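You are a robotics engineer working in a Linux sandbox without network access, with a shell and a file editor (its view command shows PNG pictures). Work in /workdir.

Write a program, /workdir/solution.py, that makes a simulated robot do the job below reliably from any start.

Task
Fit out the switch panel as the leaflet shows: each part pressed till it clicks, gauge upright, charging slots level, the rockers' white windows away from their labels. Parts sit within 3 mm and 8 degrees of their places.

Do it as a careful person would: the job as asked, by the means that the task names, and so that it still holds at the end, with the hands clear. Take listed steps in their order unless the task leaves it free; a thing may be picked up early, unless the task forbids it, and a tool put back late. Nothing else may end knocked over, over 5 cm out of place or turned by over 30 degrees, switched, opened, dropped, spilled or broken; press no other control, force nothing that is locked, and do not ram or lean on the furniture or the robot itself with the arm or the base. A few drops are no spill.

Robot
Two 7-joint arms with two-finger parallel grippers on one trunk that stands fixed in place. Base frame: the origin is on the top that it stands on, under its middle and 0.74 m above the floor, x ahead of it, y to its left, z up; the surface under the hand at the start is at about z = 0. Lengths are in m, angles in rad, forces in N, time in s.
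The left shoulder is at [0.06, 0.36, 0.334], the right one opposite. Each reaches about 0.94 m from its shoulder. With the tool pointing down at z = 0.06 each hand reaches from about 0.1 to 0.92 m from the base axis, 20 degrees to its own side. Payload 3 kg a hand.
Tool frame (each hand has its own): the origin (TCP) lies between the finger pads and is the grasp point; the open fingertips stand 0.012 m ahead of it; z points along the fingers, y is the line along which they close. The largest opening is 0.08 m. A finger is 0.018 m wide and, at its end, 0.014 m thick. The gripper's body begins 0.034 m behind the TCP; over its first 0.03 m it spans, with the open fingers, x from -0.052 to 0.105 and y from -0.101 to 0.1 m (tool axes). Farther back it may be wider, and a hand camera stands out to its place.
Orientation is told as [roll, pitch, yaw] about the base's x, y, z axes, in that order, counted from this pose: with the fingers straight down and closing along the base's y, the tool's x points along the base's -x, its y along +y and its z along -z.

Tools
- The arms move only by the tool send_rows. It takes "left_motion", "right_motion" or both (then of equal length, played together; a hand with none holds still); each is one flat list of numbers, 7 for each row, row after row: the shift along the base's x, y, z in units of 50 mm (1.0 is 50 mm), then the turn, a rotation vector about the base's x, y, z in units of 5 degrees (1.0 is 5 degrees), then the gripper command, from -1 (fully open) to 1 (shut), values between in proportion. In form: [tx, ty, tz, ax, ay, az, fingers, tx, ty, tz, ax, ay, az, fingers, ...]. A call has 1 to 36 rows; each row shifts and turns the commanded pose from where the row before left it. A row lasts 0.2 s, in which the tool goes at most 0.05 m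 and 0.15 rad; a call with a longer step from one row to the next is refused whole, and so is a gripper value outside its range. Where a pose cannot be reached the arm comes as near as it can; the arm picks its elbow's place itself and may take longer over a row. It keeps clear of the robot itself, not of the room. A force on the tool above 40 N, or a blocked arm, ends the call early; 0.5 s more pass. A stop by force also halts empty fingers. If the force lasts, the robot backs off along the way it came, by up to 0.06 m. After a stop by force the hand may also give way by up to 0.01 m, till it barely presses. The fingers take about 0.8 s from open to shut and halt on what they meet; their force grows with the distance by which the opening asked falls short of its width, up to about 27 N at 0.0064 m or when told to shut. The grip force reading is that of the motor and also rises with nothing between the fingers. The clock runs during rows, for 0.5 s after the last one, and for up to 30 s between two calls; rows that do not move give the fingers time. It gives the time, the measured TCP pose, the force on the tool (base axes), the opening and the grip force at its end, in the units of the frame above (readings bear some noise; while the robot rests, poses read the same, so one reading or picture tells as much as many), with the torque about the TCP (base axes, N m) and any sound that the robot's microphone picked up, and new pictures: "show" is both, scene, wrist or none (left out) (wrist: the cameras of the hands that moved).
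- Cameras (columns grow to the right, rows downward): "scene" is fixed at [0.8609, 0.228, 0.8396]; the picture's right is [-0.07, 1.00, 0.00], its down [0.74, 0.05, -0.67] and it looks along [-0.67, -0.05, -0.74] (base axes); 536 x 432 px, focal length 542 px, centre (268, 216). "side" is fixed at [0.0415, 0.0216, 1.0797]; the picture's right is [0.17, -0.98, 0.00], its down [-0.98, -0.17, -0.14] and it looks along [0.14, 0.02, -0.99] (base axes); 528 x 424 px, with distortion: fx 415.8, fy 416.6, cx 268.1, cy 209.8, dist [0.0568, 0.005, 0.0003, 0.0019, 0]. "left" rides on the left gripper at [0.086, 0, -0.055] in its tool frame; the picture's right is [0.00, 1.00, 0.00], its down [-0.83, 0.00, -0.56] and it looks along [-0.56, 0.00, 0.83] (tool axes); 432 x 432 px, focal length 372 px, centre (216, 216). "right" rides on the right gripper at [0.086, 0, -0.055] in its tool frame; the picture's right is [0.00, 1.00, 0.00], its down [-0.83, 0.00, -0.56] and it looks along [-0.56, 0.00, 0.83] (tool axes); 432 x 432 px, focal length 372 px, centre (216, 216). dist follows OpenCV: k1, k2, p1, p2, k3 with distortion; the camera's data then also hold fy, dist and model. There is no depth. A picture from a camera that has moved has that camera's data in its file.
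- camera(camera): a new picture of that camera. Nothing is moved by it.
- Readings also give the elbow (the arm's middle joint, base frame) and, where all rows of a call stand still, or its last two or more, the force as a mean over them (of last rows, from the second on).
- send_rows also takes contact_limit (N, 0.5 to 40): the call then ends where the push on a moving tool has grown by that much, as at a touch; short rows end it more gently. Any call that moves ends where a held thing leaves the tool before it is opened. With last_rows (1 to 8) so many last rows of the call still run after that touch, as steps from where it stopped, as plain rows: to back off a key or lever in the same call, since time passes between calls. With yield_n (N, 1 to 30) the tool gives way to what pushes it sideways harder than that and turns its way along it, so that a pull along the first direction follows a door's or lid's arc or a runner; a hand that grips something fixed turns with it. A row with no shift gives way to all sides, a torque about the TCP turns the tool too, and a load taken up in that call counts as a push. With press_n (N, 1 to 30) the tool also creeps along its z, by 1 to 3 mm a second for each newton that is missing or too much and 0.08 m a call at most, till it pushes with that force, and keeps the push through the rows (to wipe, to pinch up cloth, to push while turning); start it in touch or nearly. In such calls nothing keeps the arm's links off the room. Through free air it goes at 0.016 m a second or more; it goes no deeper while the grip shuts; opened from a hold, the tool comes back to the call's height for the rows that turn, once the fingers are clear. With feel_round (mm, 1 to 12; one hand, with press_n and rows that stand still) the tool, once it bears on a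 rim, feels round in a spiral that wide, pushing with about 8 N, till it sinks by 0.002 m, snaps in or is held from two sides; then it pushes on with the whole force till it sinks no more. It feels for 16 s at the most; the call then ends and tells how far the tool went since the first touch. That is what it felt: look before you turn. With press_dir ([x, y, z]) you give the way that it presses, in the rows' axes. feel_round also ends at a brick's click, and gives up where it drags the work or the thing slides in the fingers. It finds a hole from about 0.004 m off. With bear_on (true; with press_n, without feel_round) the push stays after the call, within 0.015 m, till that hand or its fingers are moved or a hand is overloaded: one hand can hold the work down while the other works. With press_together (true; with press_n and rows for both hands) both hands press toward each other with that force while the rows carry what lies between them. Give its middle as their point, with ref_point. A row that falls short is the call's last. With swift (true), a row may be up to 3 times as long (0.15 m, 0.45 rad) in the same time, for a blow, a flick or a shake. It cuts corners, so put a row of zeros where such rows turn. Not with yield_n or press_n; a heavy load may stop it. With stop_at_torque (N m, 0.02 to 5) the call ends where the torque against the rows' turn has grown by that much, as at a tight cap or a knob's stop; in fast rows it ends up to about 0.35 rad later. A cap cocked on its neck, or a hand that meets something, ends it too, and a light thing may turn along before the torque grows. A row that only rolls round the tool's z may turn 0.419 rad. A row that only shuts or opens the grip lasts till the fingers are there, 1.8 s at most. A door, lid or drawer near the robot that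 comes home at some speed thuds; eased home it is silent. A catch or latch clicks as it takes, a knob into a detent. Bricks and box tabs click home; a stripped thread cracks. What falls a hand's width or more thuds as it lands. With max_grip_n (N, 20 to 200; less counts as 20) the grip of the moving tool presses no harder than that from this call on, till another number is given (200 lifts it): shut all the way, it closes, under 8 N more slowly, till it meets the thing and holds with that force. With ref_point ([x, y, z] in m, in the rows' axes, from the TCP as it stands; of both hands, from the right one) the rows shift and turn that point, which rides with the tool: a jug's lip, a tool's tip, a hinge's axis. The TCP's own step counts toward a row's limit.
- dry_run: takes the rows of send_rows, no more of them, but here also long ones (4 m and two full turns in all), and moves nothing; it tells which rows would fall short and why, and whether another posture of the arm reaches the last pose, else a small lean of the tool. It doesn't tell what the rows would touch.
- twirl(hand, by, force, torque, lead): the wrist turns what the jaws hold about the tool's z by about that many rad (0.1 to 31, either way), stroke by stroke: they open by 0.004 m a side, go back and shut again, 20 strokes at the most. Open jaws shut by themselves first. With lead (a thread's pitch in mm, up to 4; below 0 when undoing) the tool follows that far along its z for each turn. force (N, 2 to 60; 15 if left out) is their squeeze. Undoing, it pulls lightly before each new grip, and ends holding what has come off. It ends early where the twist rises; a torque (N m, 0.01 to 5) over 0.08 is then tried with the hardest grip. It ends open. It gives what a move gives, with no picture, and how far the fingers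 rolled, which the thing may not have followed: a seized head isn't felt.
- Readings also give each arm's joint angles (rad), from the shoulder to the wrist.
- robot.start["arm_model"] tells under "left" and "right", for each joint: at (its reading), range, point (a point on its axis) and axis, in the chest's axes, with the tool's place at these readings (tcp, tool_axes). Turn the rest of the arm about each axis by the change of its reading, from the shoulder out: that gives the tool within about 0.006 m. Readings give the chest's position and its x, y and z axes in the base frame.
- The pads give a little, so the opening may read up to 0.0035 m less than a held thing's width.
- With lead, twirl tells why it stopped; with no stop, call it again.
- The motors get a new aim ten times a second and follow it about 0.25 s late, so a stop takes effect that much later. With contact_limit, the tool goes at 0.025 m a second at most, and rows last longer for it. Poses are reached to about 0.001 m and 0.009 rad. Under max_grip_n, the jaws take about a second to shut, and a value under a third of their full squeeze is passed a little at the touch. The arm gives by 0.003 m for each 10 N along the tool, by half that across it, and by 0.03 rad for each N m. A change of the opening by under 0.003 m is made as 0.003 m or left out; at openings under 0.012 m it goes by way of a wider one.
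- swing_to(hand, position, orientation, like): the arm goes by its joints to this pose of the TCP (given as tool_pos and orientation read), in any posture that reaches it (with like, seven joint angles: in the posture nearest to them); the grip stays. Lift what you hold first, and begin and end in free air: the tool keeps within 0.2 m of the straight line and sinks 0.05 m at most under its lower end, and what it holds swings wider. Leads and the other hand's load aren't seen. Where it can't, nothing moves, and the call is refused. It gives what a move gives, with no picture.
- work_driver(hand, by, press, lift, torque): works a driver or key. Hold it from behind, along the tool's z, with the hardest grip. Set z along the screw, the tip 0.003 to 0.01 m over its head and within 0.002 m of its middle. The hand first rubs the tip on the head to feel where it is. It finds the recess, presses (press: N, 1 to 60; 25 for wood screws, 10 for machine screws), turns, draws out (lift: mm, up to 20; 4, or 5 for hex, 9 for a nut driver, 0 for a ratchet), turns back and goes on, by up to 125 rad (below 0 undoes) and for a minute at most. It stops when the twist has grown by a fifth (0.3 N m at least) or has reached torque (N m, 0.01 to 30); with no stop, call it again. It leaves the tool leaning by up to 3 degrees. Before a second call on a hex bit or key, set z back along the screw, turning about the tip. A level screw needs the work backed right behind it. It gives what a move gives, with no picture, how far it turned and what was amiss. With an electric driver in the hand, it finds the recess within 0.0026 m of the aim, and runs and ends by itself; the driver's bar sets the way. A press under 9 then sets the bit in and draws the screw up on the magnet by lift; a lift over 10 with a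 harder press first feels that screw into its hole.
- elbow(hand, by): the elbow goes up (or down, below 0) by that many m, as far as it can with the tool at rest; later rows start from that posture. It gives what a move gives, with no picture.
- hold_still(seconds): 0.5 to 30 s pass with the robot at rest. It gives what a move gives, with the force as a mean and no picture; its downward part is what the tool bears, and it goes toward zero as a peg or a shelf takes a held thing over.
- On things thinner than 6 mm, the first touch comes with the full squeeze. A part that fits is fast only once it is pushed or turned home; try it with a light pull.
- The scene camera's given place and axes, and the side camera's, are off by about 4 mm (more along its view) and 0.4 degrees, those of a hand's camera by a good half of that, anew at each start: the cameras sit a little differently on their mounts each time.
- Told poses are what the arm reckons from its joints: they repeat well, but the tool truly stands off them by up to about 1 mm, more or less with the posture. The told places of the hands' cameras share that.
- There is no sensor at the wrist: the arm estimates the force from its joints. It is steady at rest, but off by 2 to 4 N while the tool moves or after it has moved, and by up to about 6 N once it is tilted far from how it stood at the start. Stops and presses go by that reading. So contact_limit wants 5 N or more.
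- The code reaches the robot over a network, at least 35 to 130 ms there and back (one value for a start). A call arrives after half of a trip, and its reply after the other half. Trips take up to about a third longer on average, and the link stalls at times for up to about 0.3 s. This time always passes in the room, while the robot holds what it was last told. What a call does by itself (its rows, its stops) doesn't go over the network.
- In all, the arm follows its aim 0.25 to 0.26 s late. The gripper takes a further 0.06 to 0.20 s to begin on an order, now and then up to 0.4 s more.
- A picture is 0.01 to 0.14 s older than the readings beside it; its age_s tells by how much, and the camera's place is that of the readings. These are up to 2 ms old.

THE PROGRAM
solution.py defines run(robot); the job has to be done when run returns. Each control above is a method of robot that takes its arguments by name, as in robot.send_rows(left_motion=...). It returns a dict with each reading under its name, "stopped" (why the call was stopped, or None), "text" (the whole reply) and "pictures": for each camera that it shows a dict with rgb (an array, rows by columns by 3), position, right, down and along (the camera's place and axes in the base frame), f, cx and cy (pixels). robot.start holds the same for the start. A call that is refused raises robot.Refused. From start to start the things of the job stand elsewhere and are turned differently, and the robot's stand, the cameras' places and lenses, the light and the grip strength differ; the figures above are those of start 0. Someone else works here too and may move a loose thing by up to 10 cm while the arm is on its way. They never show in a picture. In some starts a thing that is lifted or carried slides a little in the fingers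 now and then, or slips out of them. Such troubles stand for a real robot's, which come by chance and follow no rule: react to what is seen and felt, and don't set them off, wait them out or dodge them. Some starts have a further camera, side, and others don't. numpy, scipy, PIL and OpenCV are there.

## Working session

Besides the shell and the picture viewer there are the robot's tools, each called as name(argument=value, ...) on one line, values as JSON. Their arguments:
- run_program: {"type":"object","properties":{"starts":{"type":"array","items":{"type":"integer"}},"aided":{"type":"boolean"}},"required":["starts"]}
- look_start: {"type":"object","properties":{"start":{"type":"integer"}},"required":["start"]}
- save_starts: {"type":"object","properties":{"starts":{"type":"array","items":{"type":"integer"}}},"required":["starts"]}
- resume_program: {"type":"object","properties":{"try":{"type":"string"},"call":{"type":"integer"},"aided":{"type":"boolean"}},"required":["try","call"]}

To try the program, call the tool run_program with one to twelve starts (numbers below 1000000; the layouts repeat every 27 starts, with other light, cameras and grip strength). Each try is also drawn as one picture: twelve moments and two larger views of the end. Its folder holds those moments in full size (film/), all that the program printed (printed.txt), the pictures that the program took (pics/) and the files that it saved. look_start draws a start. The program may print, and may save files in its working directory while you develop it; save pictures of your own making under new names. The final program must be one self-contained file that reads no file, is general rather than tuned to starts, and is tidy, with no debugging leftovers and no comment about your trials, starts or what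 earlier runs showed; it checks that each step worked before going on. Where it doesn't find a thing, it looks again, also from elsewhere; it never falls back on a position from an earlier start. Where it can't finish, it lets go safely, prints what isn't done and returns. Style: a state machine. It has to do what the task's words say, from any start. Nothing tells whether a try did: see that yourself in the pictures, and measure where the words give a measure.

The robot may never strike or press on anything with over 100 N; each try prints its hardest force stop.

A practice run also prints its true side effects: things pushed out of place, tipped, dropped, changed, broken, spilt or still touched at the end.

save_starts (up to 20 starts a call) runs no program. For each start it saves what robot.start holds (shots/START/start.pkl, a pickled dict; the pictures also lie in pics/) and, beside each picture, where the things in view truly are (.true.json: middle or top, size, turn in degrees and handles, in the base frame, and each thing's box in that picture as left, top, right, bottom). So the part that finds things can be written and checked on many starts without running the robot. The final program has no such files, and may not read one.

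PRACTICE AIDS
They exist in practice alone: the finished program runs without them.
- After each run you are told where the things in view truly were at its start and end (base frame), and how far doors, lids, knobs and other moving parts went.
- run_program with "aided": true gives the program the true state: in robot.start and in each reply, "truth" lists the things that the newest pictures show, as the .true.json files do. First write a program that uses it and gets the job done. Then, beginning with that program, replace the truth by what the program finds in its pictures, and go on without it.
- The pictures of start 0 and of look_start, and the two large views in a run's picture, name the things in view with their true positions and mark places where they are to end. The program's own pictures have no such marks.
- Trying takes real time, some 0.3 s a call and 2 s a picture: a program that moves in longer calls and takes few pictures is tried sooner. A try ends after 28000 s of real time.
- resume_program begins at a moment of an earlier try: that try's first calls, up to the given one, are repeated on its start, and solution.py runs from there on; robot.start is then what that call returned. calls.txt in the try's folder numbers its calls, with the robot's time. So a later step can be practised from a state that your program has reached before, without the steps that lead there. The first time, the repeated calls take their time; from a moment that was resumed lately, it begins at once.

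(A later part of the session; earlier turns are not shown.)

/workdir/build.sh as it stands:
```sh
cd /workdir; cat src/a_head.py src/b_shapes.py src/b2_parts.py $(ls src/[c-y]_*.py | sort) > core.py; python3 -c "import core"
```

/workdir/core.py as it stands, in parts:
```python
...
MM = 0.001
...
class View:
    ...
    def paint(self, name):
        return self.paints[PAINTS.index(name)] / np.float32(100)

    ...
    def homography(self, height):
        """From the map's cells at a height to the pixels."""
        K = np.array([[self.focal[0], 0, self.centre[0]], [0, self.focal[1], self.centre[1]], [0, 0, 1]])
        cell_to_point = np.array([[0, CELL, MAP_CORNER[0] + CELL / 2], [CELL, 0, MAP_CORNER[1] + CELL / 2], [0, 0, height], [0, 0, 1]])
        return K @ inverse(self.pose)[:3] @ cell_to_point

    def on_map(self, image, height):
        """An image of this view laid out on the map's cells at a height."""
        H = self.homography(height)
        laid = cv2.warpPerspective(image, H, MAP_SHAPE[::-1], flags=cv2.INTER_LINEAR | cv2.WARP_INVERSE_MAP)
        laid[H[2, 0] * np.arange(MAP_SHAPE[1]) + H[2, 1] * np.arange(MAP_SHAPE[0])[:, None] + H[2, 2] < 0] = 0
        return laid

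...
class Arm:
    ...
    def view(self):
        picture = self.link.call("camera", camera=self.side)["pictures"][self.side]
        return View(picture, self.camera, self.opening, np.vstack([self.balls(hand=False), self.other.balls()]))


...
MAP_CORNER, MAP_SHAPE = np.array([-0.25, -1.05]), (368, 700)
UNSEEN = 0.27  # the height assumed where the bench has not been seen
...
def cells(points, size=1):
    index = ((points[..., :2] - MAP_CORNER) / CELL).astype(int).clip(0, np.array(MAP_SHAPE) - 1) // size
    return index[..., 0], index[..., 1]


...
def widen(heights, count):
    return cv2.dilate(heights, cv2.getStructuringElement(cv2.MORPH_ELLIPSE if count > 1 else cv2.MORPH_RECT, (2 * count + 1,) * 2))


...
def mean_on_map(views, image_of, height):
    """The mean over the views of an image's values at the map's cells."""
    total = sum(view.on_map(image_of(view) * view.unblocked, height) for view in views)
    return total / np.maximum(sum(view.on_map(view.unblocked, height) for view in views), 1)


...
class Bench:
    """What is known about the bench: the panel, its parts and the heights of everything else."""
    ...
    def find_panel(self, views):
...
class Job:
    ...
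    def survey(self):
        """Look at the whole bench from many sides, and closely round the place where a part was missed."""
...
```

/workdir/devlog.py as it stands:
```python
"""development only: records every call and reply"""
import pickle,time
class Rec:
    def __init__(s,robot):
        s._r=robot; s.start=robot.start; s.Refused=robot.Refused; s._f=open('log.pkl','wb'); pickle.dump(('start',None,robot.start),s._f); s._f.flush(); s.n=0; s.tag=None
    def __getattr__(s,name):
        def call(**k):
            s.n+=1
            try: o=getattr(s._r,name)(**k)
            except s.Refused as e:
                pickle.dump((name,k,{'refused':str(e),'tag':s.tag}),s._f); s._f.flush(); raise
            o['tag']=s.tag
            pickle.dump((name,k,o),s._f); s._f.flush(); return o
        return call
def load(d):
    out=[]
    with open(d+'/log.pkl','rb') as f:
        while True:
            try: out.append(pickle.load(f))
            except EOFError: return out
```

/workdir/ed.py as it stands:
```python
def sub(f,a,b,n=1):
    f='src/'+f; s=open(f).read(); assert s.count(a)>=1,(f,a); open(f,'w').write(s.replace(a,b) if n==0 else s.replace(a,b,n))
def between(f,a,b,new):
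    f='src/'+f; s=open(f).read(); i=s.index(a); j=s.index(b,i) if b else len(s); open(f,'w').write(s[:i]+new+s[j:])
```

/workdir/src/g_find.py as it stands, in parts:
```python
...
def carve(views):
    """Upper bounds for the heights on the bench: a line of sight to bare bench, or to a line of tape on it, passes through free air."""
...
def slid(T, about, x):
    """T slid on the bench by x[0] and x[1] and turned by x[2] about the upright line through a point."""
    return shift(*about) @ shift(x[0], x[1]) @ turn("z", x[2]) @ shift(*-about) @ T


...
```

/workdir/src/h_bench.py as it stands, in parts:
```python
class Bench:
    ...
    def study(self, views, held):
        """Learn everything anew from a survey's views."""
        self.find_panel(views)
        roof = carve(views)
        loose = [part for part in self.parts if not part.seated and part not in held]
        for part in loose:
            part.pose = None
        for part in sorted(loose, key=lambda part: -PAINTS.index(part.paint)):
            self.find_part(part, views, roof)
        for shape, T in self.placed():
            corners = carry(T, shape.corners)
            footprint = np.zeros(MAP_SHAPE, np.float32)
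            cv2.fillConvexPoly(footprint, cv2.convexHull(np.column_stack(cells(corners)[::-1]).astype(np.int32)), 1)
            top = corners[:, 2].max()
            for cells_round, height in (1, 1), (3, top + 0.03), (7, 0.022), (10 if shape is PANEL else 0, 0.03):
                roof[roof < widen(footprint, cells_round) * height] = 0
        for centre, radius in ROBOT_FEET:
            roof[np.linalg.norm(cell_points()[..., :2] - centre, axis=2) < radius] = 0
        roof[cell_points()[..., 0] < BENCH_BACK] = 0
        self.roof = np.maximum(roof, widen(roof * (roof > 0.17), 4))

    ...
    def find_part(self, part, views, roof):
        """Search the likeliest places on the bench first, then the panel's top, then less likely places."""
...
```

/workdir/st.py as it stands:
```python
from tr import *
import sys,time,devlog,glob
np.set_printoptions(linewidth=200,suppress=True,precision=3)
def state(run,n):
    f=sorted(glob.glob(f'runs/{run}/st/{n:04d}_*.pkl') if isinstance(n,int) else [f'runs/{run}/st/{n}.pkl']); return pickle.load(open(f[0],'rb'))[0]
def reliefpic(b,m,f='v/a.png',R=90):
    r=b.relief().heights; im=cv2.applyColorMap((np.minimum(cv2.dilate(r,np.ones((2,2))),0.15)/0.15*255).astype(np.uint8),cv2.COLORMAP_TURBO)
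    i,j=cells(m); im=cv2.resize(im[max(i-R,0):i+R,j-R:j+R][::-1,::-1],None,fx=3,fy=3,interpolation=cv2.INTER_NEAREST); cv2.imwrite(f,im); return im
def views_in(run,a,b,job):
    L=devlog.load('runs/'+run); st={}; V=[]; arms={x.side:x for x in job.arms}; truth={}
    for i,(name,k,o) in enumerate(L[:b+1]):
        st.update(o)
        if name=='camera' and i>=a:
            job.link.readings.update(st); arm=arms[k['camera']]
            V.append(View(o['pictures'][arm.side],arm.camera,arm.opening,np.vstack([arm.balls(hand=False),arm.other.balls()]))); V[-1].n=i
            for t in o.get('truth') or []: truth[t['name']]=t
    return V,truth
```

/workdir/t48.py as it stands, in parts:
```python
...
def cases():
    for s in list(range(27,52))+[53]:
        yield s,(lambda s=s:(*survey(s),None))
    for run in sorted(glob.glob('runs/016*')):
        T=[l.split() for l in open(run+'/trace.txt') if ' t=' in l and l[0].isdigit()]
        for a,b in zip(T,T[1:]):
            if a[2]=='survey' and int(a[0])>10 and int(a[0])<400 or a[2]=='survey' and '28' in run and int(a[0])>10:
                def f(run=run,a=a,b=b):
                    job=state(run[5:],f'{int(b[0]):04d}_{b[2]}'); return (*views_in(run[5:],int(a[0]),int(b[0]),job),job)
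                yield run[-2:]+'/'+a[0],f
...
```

```bash
cd /workdir && export OPENBLAS_NUM_THREADS=1 && diff <(cat src_bak_034/g_find.py src_bak_034/d_view.py) <(cat src/g_find.py src/d_view.py); cat tr.py | head -40; cat src/g_find.py
```

```text
13c13,17
<     """Upper bounds for the heights on the bench: a line of sight to bare bench passes through free air."""
---
>     """Upper bounds for the heights on the bench: a line of sight to bare bench, or to a line of tape on it, passes through free air."""
>     yellow = mean_on_map(views, lambda view: view.paint("yellow"), 0)
>     tape = widen(cv2.morphologyEx(np.uint8(widen(yellow, 1) > 0.25), cv2.MORPH_OPEN, np.ones((25, 1))), 1)
>     flat = {view: view.bare_bench | 255 * (cv2.warpPerspective(tape, view.homography(0), view.size.tolist()) & (widen(view.paint("yellow"), 3) > 0.5))
>             for view in views}
16,18c20,21
<         roof[np.max([view.on_map(view.bare_bench, height) for view in views], 0) > 127] = height
<     tape = widen(mean_on_map(views, lambda view: view.paint("yellow"), 0), 2) > 0.5
<     roof[roof < np.where(tape, 28 * MM, 13 * MM)] = 0
---
>         roof[np.max([view.on_map(flat[view], height) for view in views], 0) > 127] = height
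>     roof[roof < np.where(widen(yellow, 2) > 0.5, 28 * MM, 13 * MM)] = 0
376,377c379,380
<     def on_map(self, image, height):
<         """An image of this view laid out on the map's cells at a height."""
---
>     def homography(self, height):
>         """From the map's cells at a height to the pixels."""
380c383,387
<         H = K @ inverse(self.pose)[:3] @ cell_to_point
---
>         return K @ inverse(self.pose)[:3] @ cell_to_point
> 
>     def on_map(self, image, height):
>         """An image of this view laid out on the map's cells at a height."""
>         H = self.homography(height)
"""dev: truth helpers"""
from sv import *
NAMES={'gauge':'battery gauge','charging outlet':'charging outlet','power outlet':'power outlet','dimmer':'dimmer unit','knob':'dimmer knob',**{c+' rocker':c+' rocker switch' for c in ROCKER_COLOURS}}
def true_pose(part,t): return shift(*t['centre'])@turn('z',(t['yaw']+(180 if t['tilt'] else 0))*DEG)@turn('y',t['tilt']*DEG)@shift(*-part.shape.middle)
def true_panel(t): return shift(*t['centre'][:2],PANEL_TOP)@turn('z',t['yaw']*DEG)
def survey(s):
    V,truth=load_survey(glob.glob(f'runs/*_start{s}/survey.pkl')[0][:-11])
    for side in ('left','right'):
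        vs=[v for v in V if v.side==side]; vs[0].camera.learn_bench(vs)
    return V,truth
# ================================================================================ finding things

MOUNT_SIGMAS = [2 * MM, 2 * MM, 3 * MM, 4e-3, 4e-3, 4e-3]  # how far a hand's camera may sit from where it is told


def mean_on_map(views, image_of, height):
    """The mean over the views of an image's values at the map's cells."""
    total = sum(view.on_map(image_of(view) * view.unblocked, height) for view in views)
    return total / np.maximum(sum(view.on_map(view.unblocked, height) for view in views), 1)


def carve(views):
    """Upper bounds for the heights on the bench: a line of sight to bare bench, or to a line of tape on it, passes through free air."""
    yellow = mean_on_map(views, lambda view: view.paint("yellow"), 0)
    tape = widen(cv2.morphologyEx(np.uint8(widen(yellow, 1) > 0.25), cv2.MORPH_OPEN, np.ones((25, 1))), 1)
    flat = {view: view.bare_bench | 255 * (cv2.warpPerspective(tape, view.homography(0), view.size.tolist()) & (widen(view.paint("yellow"), 3) > 0.5))
            for view in views}
    roof = np.full(MAP_SHAPE, UNSEEN, np.float32)
    for height in np.r_[np.arange(0.26, 0.12, -0.014), np.arange(0.12, 0.005, -0.006)]:
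        roof[np.max([view.on_map(flat[view], height) for view in views], 0) > 127] = height
    roof[roof < np.where(widen(yellow, 2) > 0.5, 28 * MM, 13 * MM)] = 0
    return roof


def slid(T, about, x):
    """T slid on the bench by x[0] and x[1] and turned by x[2] about the upright line through a point."""
    return shift(*about) @ shift(x[0], x[1]) @ turn("z", x[2]) @ shift(*-about) @ T


def spot_panel(views, headings):
    """A rough pose of the panel, by matching its pattern of wood and holes."""
    wood = mean_on_map(views, lambda view: view.paint("wood"), PANEL_TOP)
    dark = mean_on_map(views, lambda view: view.paint("black"), PANEL_TOP)
    points, paints, _ = PANEL.face(np.array([0, 0, 10.0]))
    holes, top = paints == PAINTS.index("black"), paints == PAINTS.index("wood")
    weights = holes / holes.sum() - top / top.sum(), top / top.sum()
    best = []
    for angle in headings:
        places = tuple(np.round(carry(turn("z", angle), points)[:, :2] / CELL).astype(int).T + 52)
        score = 0
        for image, weight in zip((dark, wood), weights):
            kernel = np.zeros((105, 105), np.float32)
            np.add.at(kernel, places, weight)
            score = score + cv2.filter2D(image, -1, kernel, borderType=cv2.BORDER_CONSTANT)
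        best.append((score.max(), angle, np.unravel_index(score.argmax(), MAP_SHAPE)))
    _, angle, cell = max(best)
    return shift(*cell_points(PANEL_TOP)[cell]) @ turn("z", angle)


def rough_mount(views):
    """How the camera of these views sits on its hand, as far as the fingertips in them tell."""
    fingers = [Sighting(view, Fingertips(), lambda x, view=view: inverse(view.told @ nudge(x)) @ view.tool) for view in views]
    starts = itertools.product(np.arange(-6, 7, 3) * MM, np.arange(-6, 7, 3) * MM, [-3 * MM, 3 * MM])
    return max((refine(fingers, MOUNT_SIGMAS, (8, 5, 3, 2, 1.5), [*start, 0, 0, 0]) for start in starts), key=lambda fit: fit[1].sum())[0]


def calibrate(panel, views, covers, cameras):
    """Fit the panel's pose, and how the given cameras sit on their hands, to views of the panel and the fingertips."""
    def eye(view, x):
        return view.told @ nudge(x[3 + 6 * cameras.index(view.camera):]) if view.camera in cameras else view.pose

    def hidden(view, points):
        return view.blocks(points) | view.screen([(part.shape.solids, panel @ part.seat) for part in covers])(points)

    panels = [Sighting(view, PANEL, lambda x, view=view: inverse(eye(view, x)) @ slid(panel, panel[:3, 3], x), functools.partial(hidden, view))
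              for view in views if view.shows(view.project(carry(panel, PANEL.corners))).mean() > 0.4]
    fingers = [Sighting(view, Fingertips(), lambda x, view=view: inverse(eye(view, x)) @ view.tool) for view in views[::3] if view.camera in cameras]
    sigmas = [5 * MM, 5 * MM, 0.05] + MOUNT_SIGMAS * len(cameras)
    x = np.concatenate([np.zeros(3)] + [rough_mount([s.view for s in fingers if s.view.camera is camera]) for camera in cameras])
    x, shares = refine(panels + fingers, sigmas, (12, 9, 7, 5, 4, 3, 2, 2, 1.5), x)
    for index, camera in enumerate(cameras):
        camera.mount = nudge(x[3 + 6 * index:])
    return slid(panel, panel[:3, 3], x), np.median(shares[:len(panels)]) if panels else 0


def read_labels(panel, views):
    """The rockers' colours in the order of the panel's columns."""
    patch = np.array(list(itertools.product(range(-20, 21, 2), range(-6, 7, 2), [0])))
    agreement = np.zeros((4, 4))
    for (row, x), view in itertools.product(enumerate(ROCKER_COLUMNS), views):
        uv = view.project(carry(panel, (patch + (x, LABEL_ROW, 0)) * MM))
        agreement[row] += [(sample(view.paint(colour), uv) * view.shows(uv)).mean() for colour in ROCKER_COLOURS]
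    return [ROCKER_COLOURS[index] for index in linear_sum_assignment(-agreement)[1]]


def stand_out(image, size, surroundings):
    return cv2.GaussianBlur(image, (0, 0), size) - cv2.GaussianBlur(image, (0, 0), surroundings)


def patches(paint, views, known, level):
    """How much patches of a paint stand out a little above a level, the known clouds aside."""
    images = {view: view.paint(paint) * (1 - widen(view.silhouette(known), 2)) for view in views}
    return np.max([stand_out(mean_on_map(views, images.get, level + height), 2, 9) for height in np.array([10, 20, 30, 40]) * MM], 0)


def likely_places(score, allowed, handicap, level):
    """The allowed places at which a score peaks, the likeliest first."""
    peaks = (score == widen(score, 5)) & (score > 0.04) & allowed
    return cell_points(level)[peaks][np.argsort((handicap - score)[peaks])]


def views_of(place, views, panel, count):
    """The nearest views that show a place with nothing in the way."""
    probes = place + MM * np.array([[0, 0, 15], [20, 0, 15], [-20, 0, 15], [0, 20, 15], [0, -20, 15]])
    found = [view for view in views if view.shows(view.project(probes), 8).all()
             and not view.blocks(carry(inverse(view.pose), probes)).any()
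             and not PANEL.solids[0].hides(carry(inverse(panel), probes), carry(inverse(panel), view.pose[:3, 3]))[0]]
    return sorted(found, key=lambda view: np.sum((view.pose[:3, 3] - place) ** 2 * [3, 3, 1]))[:count]


def likeness(shape, T, view, offsets=np.zeros((1, 3))):
    """For a shape at T, shifted by each offset: how well its paints agree with a view, and how well its edges."""
    C = inverse(view.pose) @ T
    (points, paints, areas), (edges, directions) = shape.aspect(inverse(C)[:3, 3])
    middle, strides = carry(T, shape.middle), np.array([1, view.size[0]])
    moves = (view.project(middle + offsets) - view.project(middle)).round().astype(int) @ strides
    face, outline, ahead = (view.pixels(carry(C, places)) for places in (points, edges, edges + MM * directions))
    agreements = view.paints.take(moves[:, None] + face.round().astype(int) @ strides + paints * view.size.prod(), mode="clip")
    grain = view.grain.take(moves[:, None] + outline.round().astype(int) @ strides, mode="clip")
    weights, shown = areas * (paints >= 0) * view.shows(face) + 1e-12, view.shows(outline)
    return ((agreements * weights).sum(1) / weights.sum() / 100,
            (grain * shown * (unit(ahead - outline) @ [1, -1j]) ** 2).real.sum(1) / max(shown.sum(), 20))


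def has_its_colour(part, T, views):
    """Whether the views show a coloured part's colour where it should be, as far as they can tell."""
    agreement = area = 12 * MM ** 2
    for view in views if part.paint in HUES else ():
        points, paints, areas = part.shape.face((inverse(T) @ view.pose)[:3, 3])
        uv = view.project(carry(T, points))
        areas = areas * (paints == PAINTS.index(part.paint)) * view.shows(uv) * ~view.blocks(carry(inverse(view.pose) @ T, points))
        agreement, area = agreement + areas @ sample(view.paint(part.paint), uv), area + areas.sum()
    return agreement > 0.3 * area


def guesses(part, place, views):
    """For each way of resting, the pose near a place that looks the most like the views."""
    offsets = MM * np.array(list(itertools.product(range(-21, 22, 3), range(-21, 22, 3), [0])))
    for rest in part.rests:
        options = []
        for angle in (0,) if part.round and abs(rest[2, 2]) > 0.99 else range(0, 360, 15):
            T = shift(*place) @ turn("z", angle * DEG) @ rest
            scores = np.mean([np.prod(likeness(part.shape, T, view, offsets), 0) for view in views], 0)
            options.append((scores.max(), shift(*offsets[scores.argmax()]) @ T))
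        yield max(options, key=lambda option: option[0])


def settle(part, T, views, reach):
    """Fit a resting part's place and heading to the views' edges; gives the pose and how well it matches."""
    if not views:
        return T, 0
    middle = carry(T, part.shape.middle)
    sightings = [Sighting(view, part.shape, lambda x, view=view: inverse(view.pose) @ slid(T, middle, x), view.blocks) for view in views]
    x, shares = refine(sightings, [4 * MM, 4 * MM, 0.25], reach * np.array([1, 1, 0.7, 0.5, 0.5]).clip(1.5 / reach))
    T = slid(T, middle, x)
    matches = np.sort(shares * [likeness(part.shape, T, view)[0][0] for view in views])
    return T, matches[len(matches) // 3:].mean() * has_its_colour(part, T, views)


def matches(part, places, views, panel):
    """Poses of the part at the likeliest of these places, with how well they match; a match in few views counts less."""
    options = []
    for place in places:
        shown = views_of(place, views, panel, 4)
        if shown:
            options += [(score, T, shown) for score, T in guesses(part, place, shown)]
    options.sort(key=lambda option: -option[0])
    settled = [(*settle(part, T, shown, 4), len(shown)) for _, T, shown in options[:8]]
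    return [(T, match * min(1, 0.45 + 0.2 * count)) for T, match, count in settled]


def fit(shape, T, sights, frame, sigmas):
    """Find a shape near the pose T in close sights (view, test for hidden points); gives its pose and how well it matches.

    The sigmas tell how far it may be off, as three shifts and three turns in the given frame.
    """
    def moved(x):
        return frame @ nudge(x * sigmas) @ inverse(frame) @ T

    sigmas, views = np.array(sigmas), [view for view, _ in sights]
    draws = np.vstack([np.zeros(6), 1.2 * np.random.default_rng(0).normal(size=(2000, 6))])
    starts = []
    for draw in draws[:70]:
        offsets = (draws - draw)[:, :3] * sigmas[:3] @ frame[:3, :3].T
        nearing = abs(offsets @ unit(carry(T, shape.middle) - views[0].pose[:3, 3]))
        tried = np.argsort(nearing)[:600]  # a flat shift of the picture stands for these offsets
        paints, edges = np.mean([likeness(shape, moved(draw), view, offsets[tried]) for view in views], 0)
        scores = (0.5 + paints) * edges - 0.004 * ((draws[tried, :3] ** 2).sum(1) + draw[3:] @ draw[3:])
        starts.append((scores.max(), np.r_[draws[tried[scores.argmax()], :3], draw[3:]]))
    starts.sort(key=lambda start: -start[0])
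    sightings = [Sighting(view, shape, lambda x, view=view: inverse(view.pose) @ moved(x), hidden) for view, hidden in sights]
    fits = []
    for start in [np.zeros(6)] + [x for _, x in starts[:7]]:
        x, shares = refine(sightings, np.ones(6), (6, 4, 3, 2, 2, 2), start)
        paints, edges = np.mean([likeness(shape, moved(x), view) for view in views], 0)[:, 0]
        fits.append((shares.mean() + 0.5 * paints + 0.5 * edges - 0.004 * x @ x, moved(x), shares.mean()))
    return max(fits, key=lambda found: found[0])[1:]


def bore_shows(T, view):
    """How clearly a view shows a dark bore in the underside of a part at T: above 0 if it does, below 0 if it should but does not."""
    facing = unit(T[:3, 3] - view.pose[:3, 3]) @ T[:3, 2]
    if facing < 0.15 or not view.shows(view.project(T[:3, 3]), 12):
        return 0
    circle = MM * turn("z", np.arange(0, 360, 30) * DEG)[:, :3, 0]
    middles = np.vstack([np.zeros(3), 1.7 * circle, 3.4 * circle])[:, None]
    inside, outside = (sample(view.smooth, view.project(carry(T, middles + radius * circle))).mean(2) + 5 for radius in (1.3, 6))
    return facing * (np.log(np.percentile(outside, 20, axis=1) / inside.mean(1)).max().clip(0, 0.6) - 0.17)


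def right_end_up(part, T, views):
    """The pose T of a part with a bore, or that pose turned end for end: whichever agrees better with the views."""
    def merit(T):
        sightings = [Sighting(view, part.shape, lambda x, view=view: inverse(view.pose) @ T @ nudge(x), view.screen()) for view in views]
        x, shares = refine(sightings, [2.5 * MM] * 3 + [0.03] * 3, (6, 4, 3, 2, 2, 1.5))
        return shares.mean() + 5 * np.mean([bore_shows(T @ nudge(x), view) for view in views])

    return max(T, T @ shift(*2 * part.shape.middle) @ turn("x", np.pi), key=merit)


def read_marks(part, sights):
    """By how much the part is turned about its axis against its poses in the sights (view, pose); None if unclear."""
    sign, height, strokes = part.marks
    marks = np.vstack([np.linspace(stroke[:2], stroke[2:], 1 + round(np.hypot(*np.subtract(stroke[2:], stroke[:2])))) for stroke in strokes])
    period = 360 // len(part.turns)
    angles = np.arange(0, period, 0.5 if part.round else 180) * DEG
    jitters = MM * np.array(list(itertools.product(np.arange(-1.5, 1.6, 0.5), np.arange(-1.5, 1.6, 0.5), [0])))
    points = MM * carry(turn("z", angles), np.column_stack([marks, np.full(len(marks), height)]))
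    scores = []
    for view, T in sights:
        uv = view.project(carry(T, points))
        if unit(view.pose[:3, 3] - T[:3, 3]) @ T[:3, 2] > 0.25 and view.shows(uv, 8).all():
            image, middle = sign * np.log(view.smooth.min(2) + 8), points.mean((0, 1))
            ground = np.percentile(sample(image, uv), 30)
            offsets = view.project(carry(T, middle + jitters)) - view.project(carry(T, middle))
            scores.append(np.max([np.clip(sample(image, uv + offset) - ground, -0.05, 0.8).mean(1) for offset in offsets], 0))
    if not scores:
        return None
    score = np.mean(scores, 0)
    apart = abs(wrap((angles - angles[score.argmax()]) * 360 / period)) * period / 360 > 20 * DEG
    clear = score.max() > 1.15 * score[apart].max() + 0.02
    return wrap(angles[score.argmax()] * 360 / period) * period / 360 if clear else None
```

```bash
cd /workdir && export OPENBLAS_NUM_THREADS=1 && cat > t96.py <<'E'
from st import *
import core
new=core.carve
def old(views):
    roof = np.full(MAP_SHAPE, UNSEEN, np.float32)
    for height in np.r_[np.arange(0.26, 0.12, -0.014), np.arange(0.12, 0.005, -0.006)]:
        roof[np.max([view.on_map(view.bare_bench, height) for view in views], 0) > 127] = height
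    tape = widen(mean_on_map(views, lambda view: view.paint("yellow"), 0), 2) > 0.5
    roof[roof < np.where(tape, 28 * MM, 13 * MM)] = 0
    return roof
ims=[]
for s in 28,41,43:
    V,truth=survey(s); b=Bench(); b.find_panel(V); c=np.array(truth['yellow rocker switch']['centre']); print(s,c,truth['yellow rocker switch']['tilt'])
    row=[]
    for f in old,new:
        r=f(V); i,j=cells(c); R=40
        row.append(cv2.resize(cv2.applyColorMap((np.minimum(r,0.1)/0.1*255).astype(np.uint8),cv2.COLORMAP_TURBO)[i-R:i+R,j-R:j+R][::-1,::-1],None,fx=4,fy=4,interpolation=0))
    y=mean_on_map(V, lambda view: view.paint("yellow"), 0)
    row.append(cv2.resize(cv2.applyColorMap((np.clip(y,0,1)*255).astype(np.uint8),cv2.COLORMAP_TURBO)[i-R:i+R,j-R:j+R][::-1,::-1],None,fx=4,fy=4,interpolation=0))
    ims.append(np.hstack(row))
cv2.imwrite('v/a.png',np.vstack(ims))
E
python3 t96.py
```

```text
28 [0.308 0.221 0.012] 84
41 [0.416 0.315 0.012] 84
43 [0.418 0.289 0.012] 84
```

View /workdir/v/a.png

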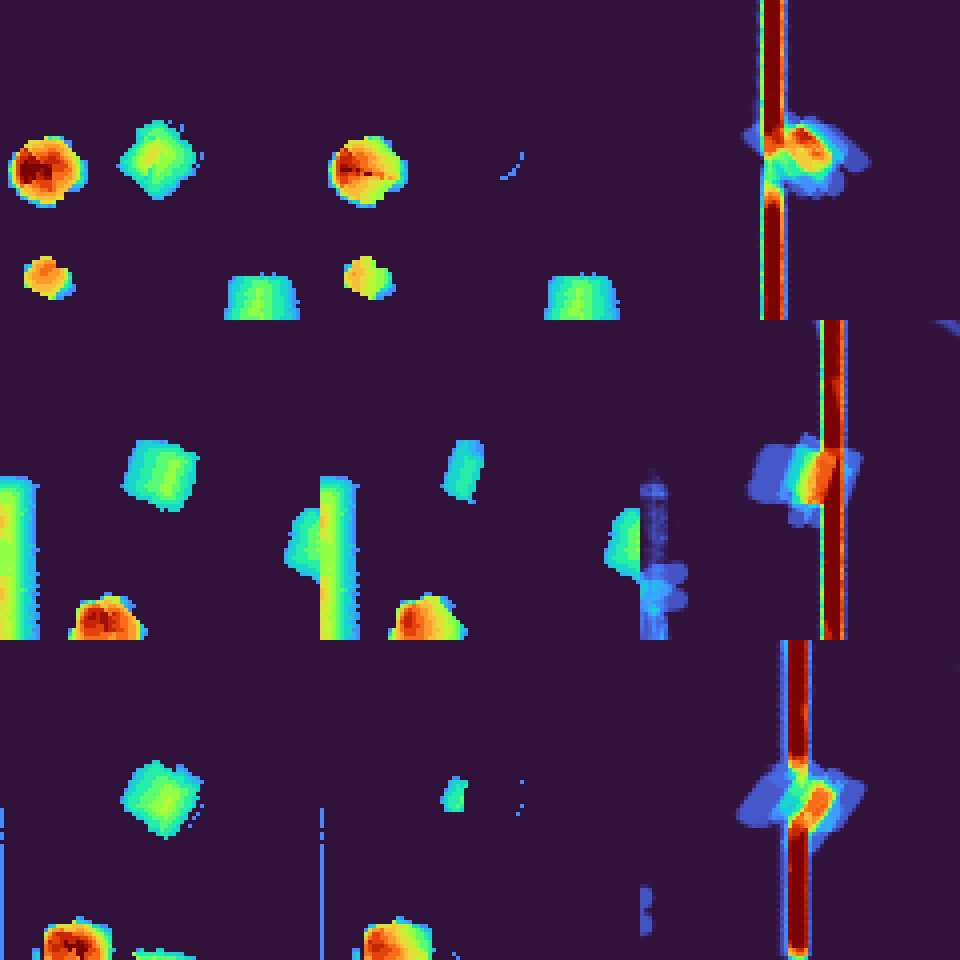

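```bash
cd /workdir && export OPENBLAS_NUM_THREADS=1 && python3 - <<'E'
from ed import *
between('g_find.py','def carve(views):','def slid(','''def carve(views, past_tape):
    """Upper bounds for the heights on the bench: a line of sight to bare bench passes through free air.

    Sight lines to the yellow tape on the bench can count as well, at the risk of losing a yellow thing that lies on it.
    """
    yellow = mean_on_map(views, lambda view: view.paint("yellow"), 0)
    tape = widen(cv2.morphologyEx(np.uint8(widen(yellow, 1) > 0.25), cv2.MORPH_OPEN, np.ones((25, 1))), 1) * past_tape
    flat = {view: view.bare_bench | 255 * (cv2.warpPerspective(tape, view.homography(0), view.size.tolist()) & (widen(view.paint("yellow"), 3) > 0.5))
            for view in views}
    roof = np.full(MAP_SHAPE, UNSEEN, np.float32)
    for height in np.r_[np.arange(0.26, 0.12, -0.014), np.arange(0.12, 0.005, -0.006)]:
        roof[np.max([view.on_map(flat[view], height) for view in views], 0) > 127] = height
    roof[roof < np.where(widen(yellow, 2) > 0.5, 28 * MM, 13 * MM)] = 0
    return roof


''')
sub('h_bench.py','roof = carve(views)','roof = carve(views, past_tape=False)')
sub('h_bench.py','''            self.find_part(part, views, roof)
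''','''            self.find_part(part, views, roof)
        roof = carve(views, past_tape=True)
''')
E
sh build.sh; sed -i 's/^    for run in sorted(glob.glob(.runs\/016\*.)):/    for run in []:/; s/for s in list(range(27,52))+\[53\]:/for s in ([int(a) for a in sys.argv[2:]] or list(range(27,52))+[53]):/' t48.py; (python3 t48.py 0 28 41 43 30 > t48_0.txt 2>&1 &) ; python3 t48.py 1 28 41 43 30; sleep 8; cat t48_0.txt; cat dev_solution.py; cmp dev_solution.py solution.py; ls resume.txt
```

```text
41 25s []
30 25s []
28 25s []
43 25s []
import sys
sys.path.insert(0,'/workdir')
import devrun
def run(robot):
    devrun.run(robot,stop=lambda job,name: job.setbacks>8 or job.link.readings['clock']>3000)
resume.txt
```

```bash
cd /workdir && cat resume.txt; cat devrun.py; df -h /workdir | tail -1; du -sh runs
```

```text
/workdir/v/0466_survey.pkl
"""development harness: logs states, fits and truth; can resume from a saved state"""
import os
os.environ['OPENBLAS_NUM_THREADS']='1'
import core,pickle,time,traceback,sys
from core import *
from devlog import Rec
NAMES={'gauge':'battery gauge','charging outlet':'charging outlet','power outlet':'power outlet','dimmer':'dimmer unit','knob':'dimmer knob',**{c+' rocker':c+' rocker switch' for c in ROCKER_COLOURS}}
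def overlay(view,shape,Ts,hidden=None,sc=2):
    im=cv2.resize(view.rgb[:,:,::-1].astype(np.uint8),None,fx=sc,fy=sc,interpolation=cv2.INTER_CUBIC)
    for T,col in zip(Ts,[(0,255,0),(0,0,255),(255,255,0)]):
        _,uv,_=view.edge_points(shape,inverse(view.pose)@T,hidden or (lambda p:np.zeros(len(p),bool)))
        for u in uv: cv2.circle(im,tuple(np.round((u+0.5)*sc-0.5).astype(int).tolist()),1,col,-1)
    return im
def run(robot,stop=None):
    rec=Rec(robot); log=open('trace.txt','w'); os.makedirs('st',exist_ok=True); os.makedirs('fit',exist_ok=True)
    def say(*a): print(*a,file=log,flush=True)
    job=Job(rec) if 'arm_model' in robot.start and robot.start.get('clock',0)<0.01 else None; state=job and job.raise_hands
    if job is None:
        path=open('/workdir/resume.txt').read().split()
        job,name=pickle.load(open(path[0],'rb')); job.link.robot=rec; job.link.readings.update(robot.start); state=getattr(job,path[1] if len(path)>1 else name); rec.n=int(path[0].split('/')[-1][:4])
    fit0=core.fit; cur=['']
    def fit(shape,T,sights,frame,sigmas):
        R,m=fit0(shape,T,sights,frame,sigmas); part=next((p for p in job.bench.parts if p.shape is shape),None); name=part.name if part else 'panel'
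        t=next((t for t in job.link.readings.get('truth') or [] if t['name']==NAMES.get(name,'switch panel')),None); e=''
        if t: e=f" truth-err {((carry(R,shape.middle)-t['centre'])*1e3).round(1)} tilt {np.arccos(R[2,2].clip(-1,1))/DEG:.0f}/{t['tilt']} yaw {heading(R)/DEG:.0f}/{t['yaw']}"
        d=step_of(inverse(frame)@R@inverse(T)@frame)
        say(f"      fit {name[:6]} m {m:.2f} moved {(d[:3]*1e3).round(1)} {(d[3:]/DEG).round(1)}{e}")
        cv2.imwrite(f'fit/{rec.n:04d}_{cur[0]}_{name[:3]}.jpg',np.hstack([overlay(view,shape,[R],hidden) for view,hidden in sights]))
        return R,m
    core.fit=fit
    t0=time.time()
    while state:
        cur[0]=state.__name__
        job.link.robot=None
        for p in job.bench.parts: p.shape.aspects={}
        pickle.dump((job,cur[0]),open(f'st/{rec.n:04d}_{cur[0]}.pkl','wb')); job.link.robot=rec
        m=job.move
        say(f"{rec.n} t={job.link.readings['clock']:.0f}/{time.time()-t0:.0f} {cur[0]} [{job.part.name}]"+(f" {m.arm.side} {m.grasp.kind} {m.cost:.1f}" if m and cur[0] in('approach','hold_out','carry_to_seat','pick') else ''))
        if stop and stop(job,cur[0]): break
        try: state=state()
        except Setback as e:
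            job.trouble,state=e,job.recover; say('   !!',e)
        except Exception:
            say(traceback.format_exc()); traceback.print_exc(); break
/dev/vda        252G   25G   57G  30% /
23G	runs
```

run_program(starts=[56,54,55,57,59,60], aided=true)

```text
start 56: the program ran to its end; ended at 1116 s after 717 calls; force stops 0; side effects: none; picture: runs/035_start56/film.png
truly, at the start (base frame, m): switch panel middle [0.277, -0.089, 0.026], turned -90.0 degrees; battery gauge middle [0.198, -0.354, 0.02], turned -18.0 degrees; charging outlet middle [0.446, -0.329, 0.021], turned 113.0 degrees; power outlet middle [0.408, -0.115, 0.015], turned -79.0 degrees; dimmer unit middle [0.299, -0.302, 0.016], turned -124.0 degrees; dimmer knob middle [0.099, -0.229, 0.01], turned -118.0 degrees; yellow rocker switch middle [0.252, 0.165, 0.012], turned 139.0 degrees; blue rocker switch middle [0.328, 0.092, 0.012], turned 162.0 degrees; green rocker switch middle [0.16, -0.09, 0.012], turned 179.0 degrees; red rocker switch middle [0.391, 0.07, 0.012], turned 178.0 degrees; leaflet middle [0.577, -0.059, 0.133], turned -86.0 degrees; rack back board middle [0.39, -0.545, 0.049], turned -90.0 degrees; back board holder middle [0.39, -0.545, 0.012], turned -90.0 degrees; leaflet middle [0.599, -0.705, 0.133], turned -90.0 degrees; rack upright middle [0.267, -0.48, 0.058], turned -90.0 degrees; rack upright middle [0.267, -0.532, 0.058], turned -90.0 degrees
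truly, at the end (base frame, m): switch panel middle [0.278, -0.088, 0.026], turned -90.0 degrees; battery gauge middle [0.314, -0.003, 0.043], turned -90.0 degrees; charging outlet middle [0.314, -0.074, 0.042], turned -91.0 degrees; power outlet middle [0.313, -0.129, 0.042], turned 32.0 degrees; dimmer unit middle [0.313, -0.185, 0.051], turned 90.0 degrees; dimmer knob middle [0.313, -0.185, 0.07], turned -166.0 degrees; yellow rocker switch middle [0.25, -0.004, 0.046], turned -90.0 degrees; blue rocker switch middle [0.25, -0.06, 0.046], turned -90.0 degrees; green rocker switch middle [0.249, -0.116, 0.046], turned -90.0 degrees; red rocker switch middle [0.249, -0.172, 0.046], turned -90.0 degrees
truly, parts that move: multimeter dial turns from 0 (shut) to 120 (open) degrees: 0 at the start, 0 to 0 on the way, 0 at the end
gauge: clicked, 0.2 mm and 0.2 degrees from its place
Setback: the charging outlet cannot be seated as it is held.
Setback: the charging outlet cannot be seated as it is held.
Setback: the charging outlet cannot be seated as it is held.
charging outlet: clicked, 0.9 mm and 0.8 degrees from its place
power outlet: clicked, 1.2 mm and 0.4 degrees from its place
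dimmer: clicked, 0.5 mm and 0.2 degrees from its place
knob: clicked, 0.3 mm and 0.4 degrees from its place
red rocker: clicked, 0.8 mm and 1.5 degrees from its place
green rocker: clicked, 0.7 mm and 0.5 degrees from its place
blue rocker: clicked, 1.0 mm and 0.9 degrees from its place
yellow rocker: no click, 1.0 mm and 1.4 degrees from its place
yellow rocker: clicked, 0.6 mm and 1.4 degrees from its place
All parts are fitted and have clicked.

start 54: the program ran to its end; ended at 1229 s after 783 calls; force stops 0; side effects: none; picture: runs/035_start54/film.png
truly, at the start (base frame, m): switch panel middle [0.352, 0.154, 0.026], turned 179.0 degrees; battery gauge middle [0.221, -0.199, 0.02], turned -66.0 degrees; charging outlet middle [0.272, -0.069, 0.021], turned -18.0 degrees; power outlet middle [0.205, -0.013, 0.015], turned 84.0 degrees; dimmer unit middle [0.143, -0.192, 0.016], turned 42.0 degrees; dimmer knob middle [0.334, 0.014, 0.01], turned 48.0 degrees; yellow rocker switch middle [0.255, 0.312, 0.012], turned 22.0 degrees; blue rocker switch middle [0.083, 0.134, 0.012], turned -175.0 degrees; green rocker switch middle [0.449, 0.301, 0.012], turned -103.0 degrees; red rocker switch middle [0.171, 0.088, 0.012], turned -46.0 degrees; leaflet middle [0.597, 0.08, 0.133], turned -90.0 degrees; red hose tail middle [0.381, 0.54, 0.031], turned -90.0 degrees; yellow hose tail middle [0.327, 0.54, 0.031], turned -90.0 degrees; strainer bowl middle [0.3, 0.455, 0.028], turned -90.0 degrees; blue hose tail middle [0.273, 0.54, 0.031], turned -90.0 degrees; hose tail holder middle [0.3, 0.54, 0.01], turned -90.0 degrees
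truly, at the end (base frame, m): switch panel middle [0.352, 0.154, 0.026], turned 179.0 degrees; battery gauge middle [0.437, 0.116, 0.043], turned 179.0 degrees; charging outlet middle [0.366, 0.118, 0.042], turned -180.0 degrees; power outlet middle [0.311, 0.119, 0.042], turned 2.0 degrees; dimmer unit middle [0.255, 0.12, 0.051], turned -1.0 degrees; dimmer knob middle [0.255, 0.12, 0.07], turned -126.0 degrees; yellow rocker switch middle [0.436, 0.18, 0.046], turned 179.0 degrees; blue rocker switch middle [0.38, 0.181, 0.046], turned 179.0 degrees; green rocker switch middle [0.324, 0.182, 0.046], turned 179.0 degrees; red rocker switch middle [0.268, 0.183, 0.046], turned 179.0 degrees
truly, parts that move: label printer cover turns from 0 (shut) to 110 (open) degrees: -0 at the start, -0 to -0 on the way, -0 at the end; multimeter dial turns from 0 (shut) to 120 (open) degrees: -0 at the start, -0 to -0 on the way, -0 at the end
gauge: clicked, 0.2 mm and 0.1 degrees from its place
charging outlet: clicked, 1.4 mm and 0.2 degrees from its place
power outlet: clicked, 0.6 mm and 0.2 degrees from its place
dimmer: clicked, 1.2 mm and 0.3 degrees from its place
knob: clicked, 0.5 mm and 0.1 degrees from its place
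Setback: the red rocker is not where it was.
red rocker: clicked, 0.8 mm and 2.4 degrees from its place
green rocker: clicked, 0.8 mm and 0.5 degrees from its place
blue rocker: clicked, 0.8 mm and 1.1 degrees from its place
Setback: the yellow rocker has to be handed over another way.
yellow rocker: no click, 1.2 mm and 0.7 degrees from its place
yellow rocker: clicked, 0.5 mm and 1.2 degrees from its place
All parts are fitted and have clicked.

start 55: the program ran to its end; ended at 1127 s after 769 calls; force stops 1, the hardest at 40 N; side effects: none; picture: runs/035_start55/film.png
truly, at the start (base frame, m): switch panel middle [0.264, -0.104, 0.026], turned -20.0 degrees; battery gauge middle [0.296, -0.349, 0.02], turned 100.0 degrees; charging outlet middle [0.199, -0.274, 0.021], turned -29.0 degrees; power outlet middle [0.437, -0.411, 0.015], turned -57.0 degrees; dimmer unit middle [0.329, -0.258, 0.016], turned 111.0 degrees; dimmer knob middle [0.399, -0.305, 0.01], turned 2.0 degrees; yellow rocker switch middle [0.308, 0.221, 0.012], turned 137.0 degrees; blue rocker switch middle [0.196, 0.145, 0.012], turned -2.0 degrees; green rocker switch middle [0.47, 0.188, 0.012], turned 33.0 degrees; red rocker switch middle [0.354, 0.066, 0.012], turned 152.0 degrees; leaflet middle [0.57, -0.082, 0.133], turned -84.0 degrees; rack back board middle [0.39, -0.545, 0.049], turned -90.0 degrees; rack upright middle [0.267, -0.428, 0.058], turned -90.0 degrees; back board holder middle [0.39, -0.545, 0.012], turned -90.0 degrees; rack upright middle [0.267, -0.48, 0.058], turned -90.0 degrees; rack upright middle [0.267, -0.532, 0.058], turned -90.0 degrees
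truly, at the end (base frame, m): switch panel middle [0.263, -0.104, 0.026], turned -20.0 degrees; battery gauge middle [0.195, -0.04, 0.043], turned -21.0 degrees; charging outlet middle [0.262, -0.065, 0.042], turned -20.0 degrees; power outlet middle [0.313, -0.084, 0.042], turned 58.0 degrees; dimmer unit middle [0.366, -0.104, 0.051], turned 160.0 degrees; dimmer knob middle [0.366, -0.104, 0.07], turned -21.0 degrees; yellow rocker switch middle [0.175, -0.101, 0.046], turned -21.0 degrees; blue rocker switch middle [0.227, -0.12, 0.046], turned -20.0 degrees; green rocker switch middle [0.279, -0.14, 0.046], turned -20.0 degrees; red rocker switch middle [0.332, -0.159, 0.046], turned -20.0 degrees
truly, parts that move: heat gun switch turns from -24 (shut) to 24 (open) degrees: -24 at the start, -24 to -24 on the way, -24 at the end
gauge: clicked, 1.4 mm and 1.3 degrees from its place
charging outlet: clicked, 1.4 mm and 0.3 degrees from its place
Setback: no clear route for the right arm.
power outlet: no click, 0.6 mm and 0.4 degrees from its place
power outlet: clicked, 1.5 mm and 0.4 degrees from its place
dimmer: clicked, 0.5 mm and 1.0 degrees from its place
knob: clicked, 0.2 mm and 0.1 degrees from its place
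red rocker: clicked, 0.8 mm and 0.5 degrees from its place
green rocker: clicked, 0.7 mm and 0.8 degrees from its place
blue rocker: clicked, 0.3 mm and 1.2 degrees from its place
Setback: the yellow rocker slipped out of the right hand.
yellow rocker: clicked, 0.3 mm and 0.6 degrees from its place
All parts are fitted and have clicked.

start 57: the program ran to its end; ended at 1132 s after 711 calls; force stops 0; side effects: none; picture: runs/035_start57/film.png
truly, at the start (base frame, m): switch panel middle [0.278, -0.324, 0.026], turned -90.0 degrees; battery gauge middle [0.121, -0.497, 0.02], turned -25.0 degrees; charging outlet middle [0.16, -0.235, 0.021], turned 139.0 degrees; power outlet middle [0.427, -0.36, 0.015], turned 79.0 degrees; dimmer unit middle [0.159, -0.599, 0.016], turned -175.0 degrees; dimmer knob middle [0.426, -0.612, 0.01], turned -84.0 degrees; yellow rocker switch middle [0.433, -0.276, 0.012], turned 149.0 degrees; blue rocker switch middle [0.131, -0.123, 0.012], turned -162.0 degrees; green rocker switch middle [0.284, -0.085, 0.012], turned -103.0 degrees; red rocker switch middle [0.352, -0.507, 0.012], turned 126.0 degrees; rack upright middle [0.267, -0.678, 0.058], turned -90.0 degrees; rack upright middle [0.267, -0.73, 0.058], turned -90.0 degrees; strainer bowl middle [0.3, 0.055, 0.028], turned -90.0 degrees; leaflet middle [0.599, -0.315, 0.133], turned -90.0 degrees; rack back board middle [0.39, -0.795, 0.049], turned -90.0 degrees; red hose tail middle [0.381, 0.14, 0.031], turned -90.0 degrees
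truly, at the end (base frame, m): switch panel middle [0.279, -0.324, 0.026], turned -90.0 degrees; battery gauge middle [0.315, -0.238, 0.043], turned -90.0 degrees; charging outlet middle [0.315, -0.309, 0.042], turned -91.0 degrees; power outlet middle [0.315, -0.364, 0.042], turned -59.0 degrees; dimmer unit middle [0.315, -0.42, 0.051], turned 91.0 degrees; dimmer knob middle [0.315, -0.42, 0.07], turned -122.0 degrees; yellow rocker switch middle [0.251, -0.24, 0.046], turned -90.0 degrees; blue rocker switch middle [0.251, -0.296, 0.046], turned -90.0 degrees; green rocker switch middle [0.251, -0.352, 0.046], turned -89.0 degrees; red rocker switch middle [0.251, -0.408, 0.046], turned -90.0 degrees; rack upright middle [0.267, -0.73, 0.058], turned -90.0 degrees; rack upright middle [0.267, -0.782, 0.058], turned -90.0 degrees
gauge: clicked, 0.2 mm and 0.2 degrees from its place
charging outlet: clicked, 1.4 mm and 0.3 degrees from its place
power outlet: clicked, 1.0 mm and 0.3 degrees from its place
dimmer: clicked, 2.4 mm and 1.3 degrees from its place
knob: clicked, 0.2 mm and 0.3 degrees from its place
Setback: the red rocker has to be handed over another way.
red rocker: clicked, 0.3 mm and 0.9 degrees from its place
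green rocker: clicked, 0.2 mm and 1.3 degrees from its place
blue rocker: clicked, 0.5 mm and 0.9 degrees from its place
yellow rocker: clicked, 0.4 mm and 0.3 degrees from its place
All parts are fitted and have clicked.

start 59: the program ran to its end; ended at 1347 s after 818 calls; force stops 0; side effects: none; picture: runs/035_start59/film.png
truly, at the start (base frame, m): switch panel middle [0.293, -0.134, 0.026], turned -1.0 degrees; battery gauge middle [0.467, -0.3, 0.02], turned -6.0 degrees; charging outlet middle [0.319, 0.1, 0.021], turned -150.0 degrees; power outlet middle [0.304, -0.354, 0.015], turned 131.0 degrees; dimmer unit middle [0.465, -0.403, 0.016], turned 122.0 degrees; dimmer knob middle [0.291, 0.032, 0.01], turned 177.0 degrees; yellow rocker switch middle [0.349, 0.189, 0.012], turned 169.0 degrees; blue rocker switch middle [0.233, 0.004, 0.012], turned -34.0 degrees; green rocker switch middle [0.103, 0.215, 0.012], turned 58.0 degrees; red rocker switch middle [0.42, 0.18, 0.012], turned -22.0 degrees; multimeter middle [0.93, 0.14, 0.177], turned 90.0 degrees; leaflet middle [0.562, -0.029, 0.133], turned -89.0 degrees; heat gun middle [0.892, -0.107, 0.193], turned 82.0 degrees; red hose tail middle [0.381, 0.39, 0.031], turned -90.0 degrees; strainer bowl middle [0.3, 0.305, 0.028], turned -90.0 degrees; yellow hose tail middle [0.327, 0.39, 0.031], turned -90.0 degrees
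truly, at the end (base frame, m): switch panel middle [0.292, -0.134, 0.026], turned -1.0 degrees; battery gauge middle [0.207, -0.097, 0.043], turned -1.0 degrees; charging outlet middle [0.278, -0.098, 0.042], turned 179.0 degrees; power outlet middle [0.39, -0.041, 0.021], turned 162.0 degrees; dimmer unit middle [0.465, -0.403, 0.016], turned 122.0 degrees; dimmer knob middle [0.291, 0.032, 0.01], turned 177.0 degrees; yellow rocker switch middle [0.349, 0.189, 0.012], turned 169.0 degrees; blue rocker switch middle [0.233, 0.004, 0.012], turned -34.0 degrees; green rocker switch middle [0.103, 0.215, 0.012], turned 58.0 degrees; red rocker switch middle [0.42, 0.18, 0.012], turned -22.0 degrees
gauge: clicked, 0.2 mm and 0.2 degrees from its place
charging outlet: clicked, 2.0 mm and 0.4 degrees from its place
Setback: the power outlet slipped out of the left hand.
Setback: the power outlet is not in sight.
Setback: the power outlet is not in sight.
Setback: the power outlet is not in sight.
Setback: the power outlet is not in sight.
Setback: the power outlet is not in sight.
Setback: the power outlet is not in sight.
Setback: the power outlet is not in sight.
Setback: the power outlet is not in sight.

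start 60: the program ran to its end; ended at 1021 s after 669 calls; force stops 0; side effects: none; picture: runs/035_start60/film.png
truly, at the start (base frame, m): switch panel middle [0.27, -0.015, 0.026], turned -90.0 degrees; battery gauge middle [0.272, -0.255, 0.02], turned 107.0 degrees; charging outlet middle [0.142, 0.069, 0.021], turned -22.0 degrees; power outlet middle [0.428, -0.054, 0.015], turned 26.0 degrees; dimmer unit middle [0.197, -0.281, 0.016], turned -67.0 degrees; dimmer knob middle [0.396, -0.266, 0.01], turned -89.0 degrees; yellow rocker switch middle [0.21, 0.252, 0.012], turned 166.0 degrees; blue rocker switch middle [0.374, -0.198, 0.012], turned -147.0 degrees; green rocker switch middle [0.203, 0.182, 0.012], turned -88.0 degrees; red rocker switch middle [0.386, 0.014, 0.012], turned -10.0 degrees; leaflet middle [0.593, 0.027, 0.133], turned -89.0 degrees; red hose tail middle [0.381, 0.44, 0.031], turned -90.0 degrees; strainer bowl middle [0.3, 0.355, 0.028], turned -90.0 degrees; yellow hose tail middle [0.327, 0.44, 0.031], turned -90.0 degrees; hose tail holder middle [0.3, 0.44, 0.01], turned -90.0 degrees; blue hose tail middle [0.273, 0.44, 0.031], turned -90.0 degrees
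truly, at the end (base frame, m): switch panel middle [0.27, -0.013, 0.026], turned -90.0 degrees; battery gauge middle [0.306, 0.073, 0.043], turned -90.0 degrees; charging outlet middle [0.306, 0.002, 0.042], turned -90.0 degrees; power outlet middle [0.306, -0.053, 0.042], turned 100.0 degrees; dimmer unit middle [0.305, -0.109, 0.051], turned 90.0 degrees; dimmer knob middle [0.305, -0.109, 0.07], turned 169.0 degrees; yellow rocker switch middle [0.242, 0.071, 0.046], turned -90.0 degrees; blue rocker switch middle [0.242, 0.015, 0.046], turned -91.0 degrees; green rocker switch middle [0.242, -0.041, 0.046], turned -90.0 degrees; red rocker switch middle [0.241, -0.097, 0.046], turned -90.0 degrees
gauge: clicked, 0.2 mm and 0.6 degrees from its place
charging outlet: clicked, 0.5 mm and 2.8 degrees from its place
power outlet: clicked, 1.4 mm and 0.7 degrees from its place
dimmer: clicked, 0.9 mm and 0.1 degrees from its place
knob: clicked, 0.9 mm and 0.3 degrees from its place
red rocker: clicked, 1.0 mm and 0.8 degrees from its place
green rocker: clicked, 0.9 mm and 1.2 degrees from its place
blue rocker: clicked, 0.6 mm and 1.1 degrees from its place
yellow rocker: clicked, 0.3 mm and 0.9 degrees from its place
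All parts are fitted and have clicked.
```

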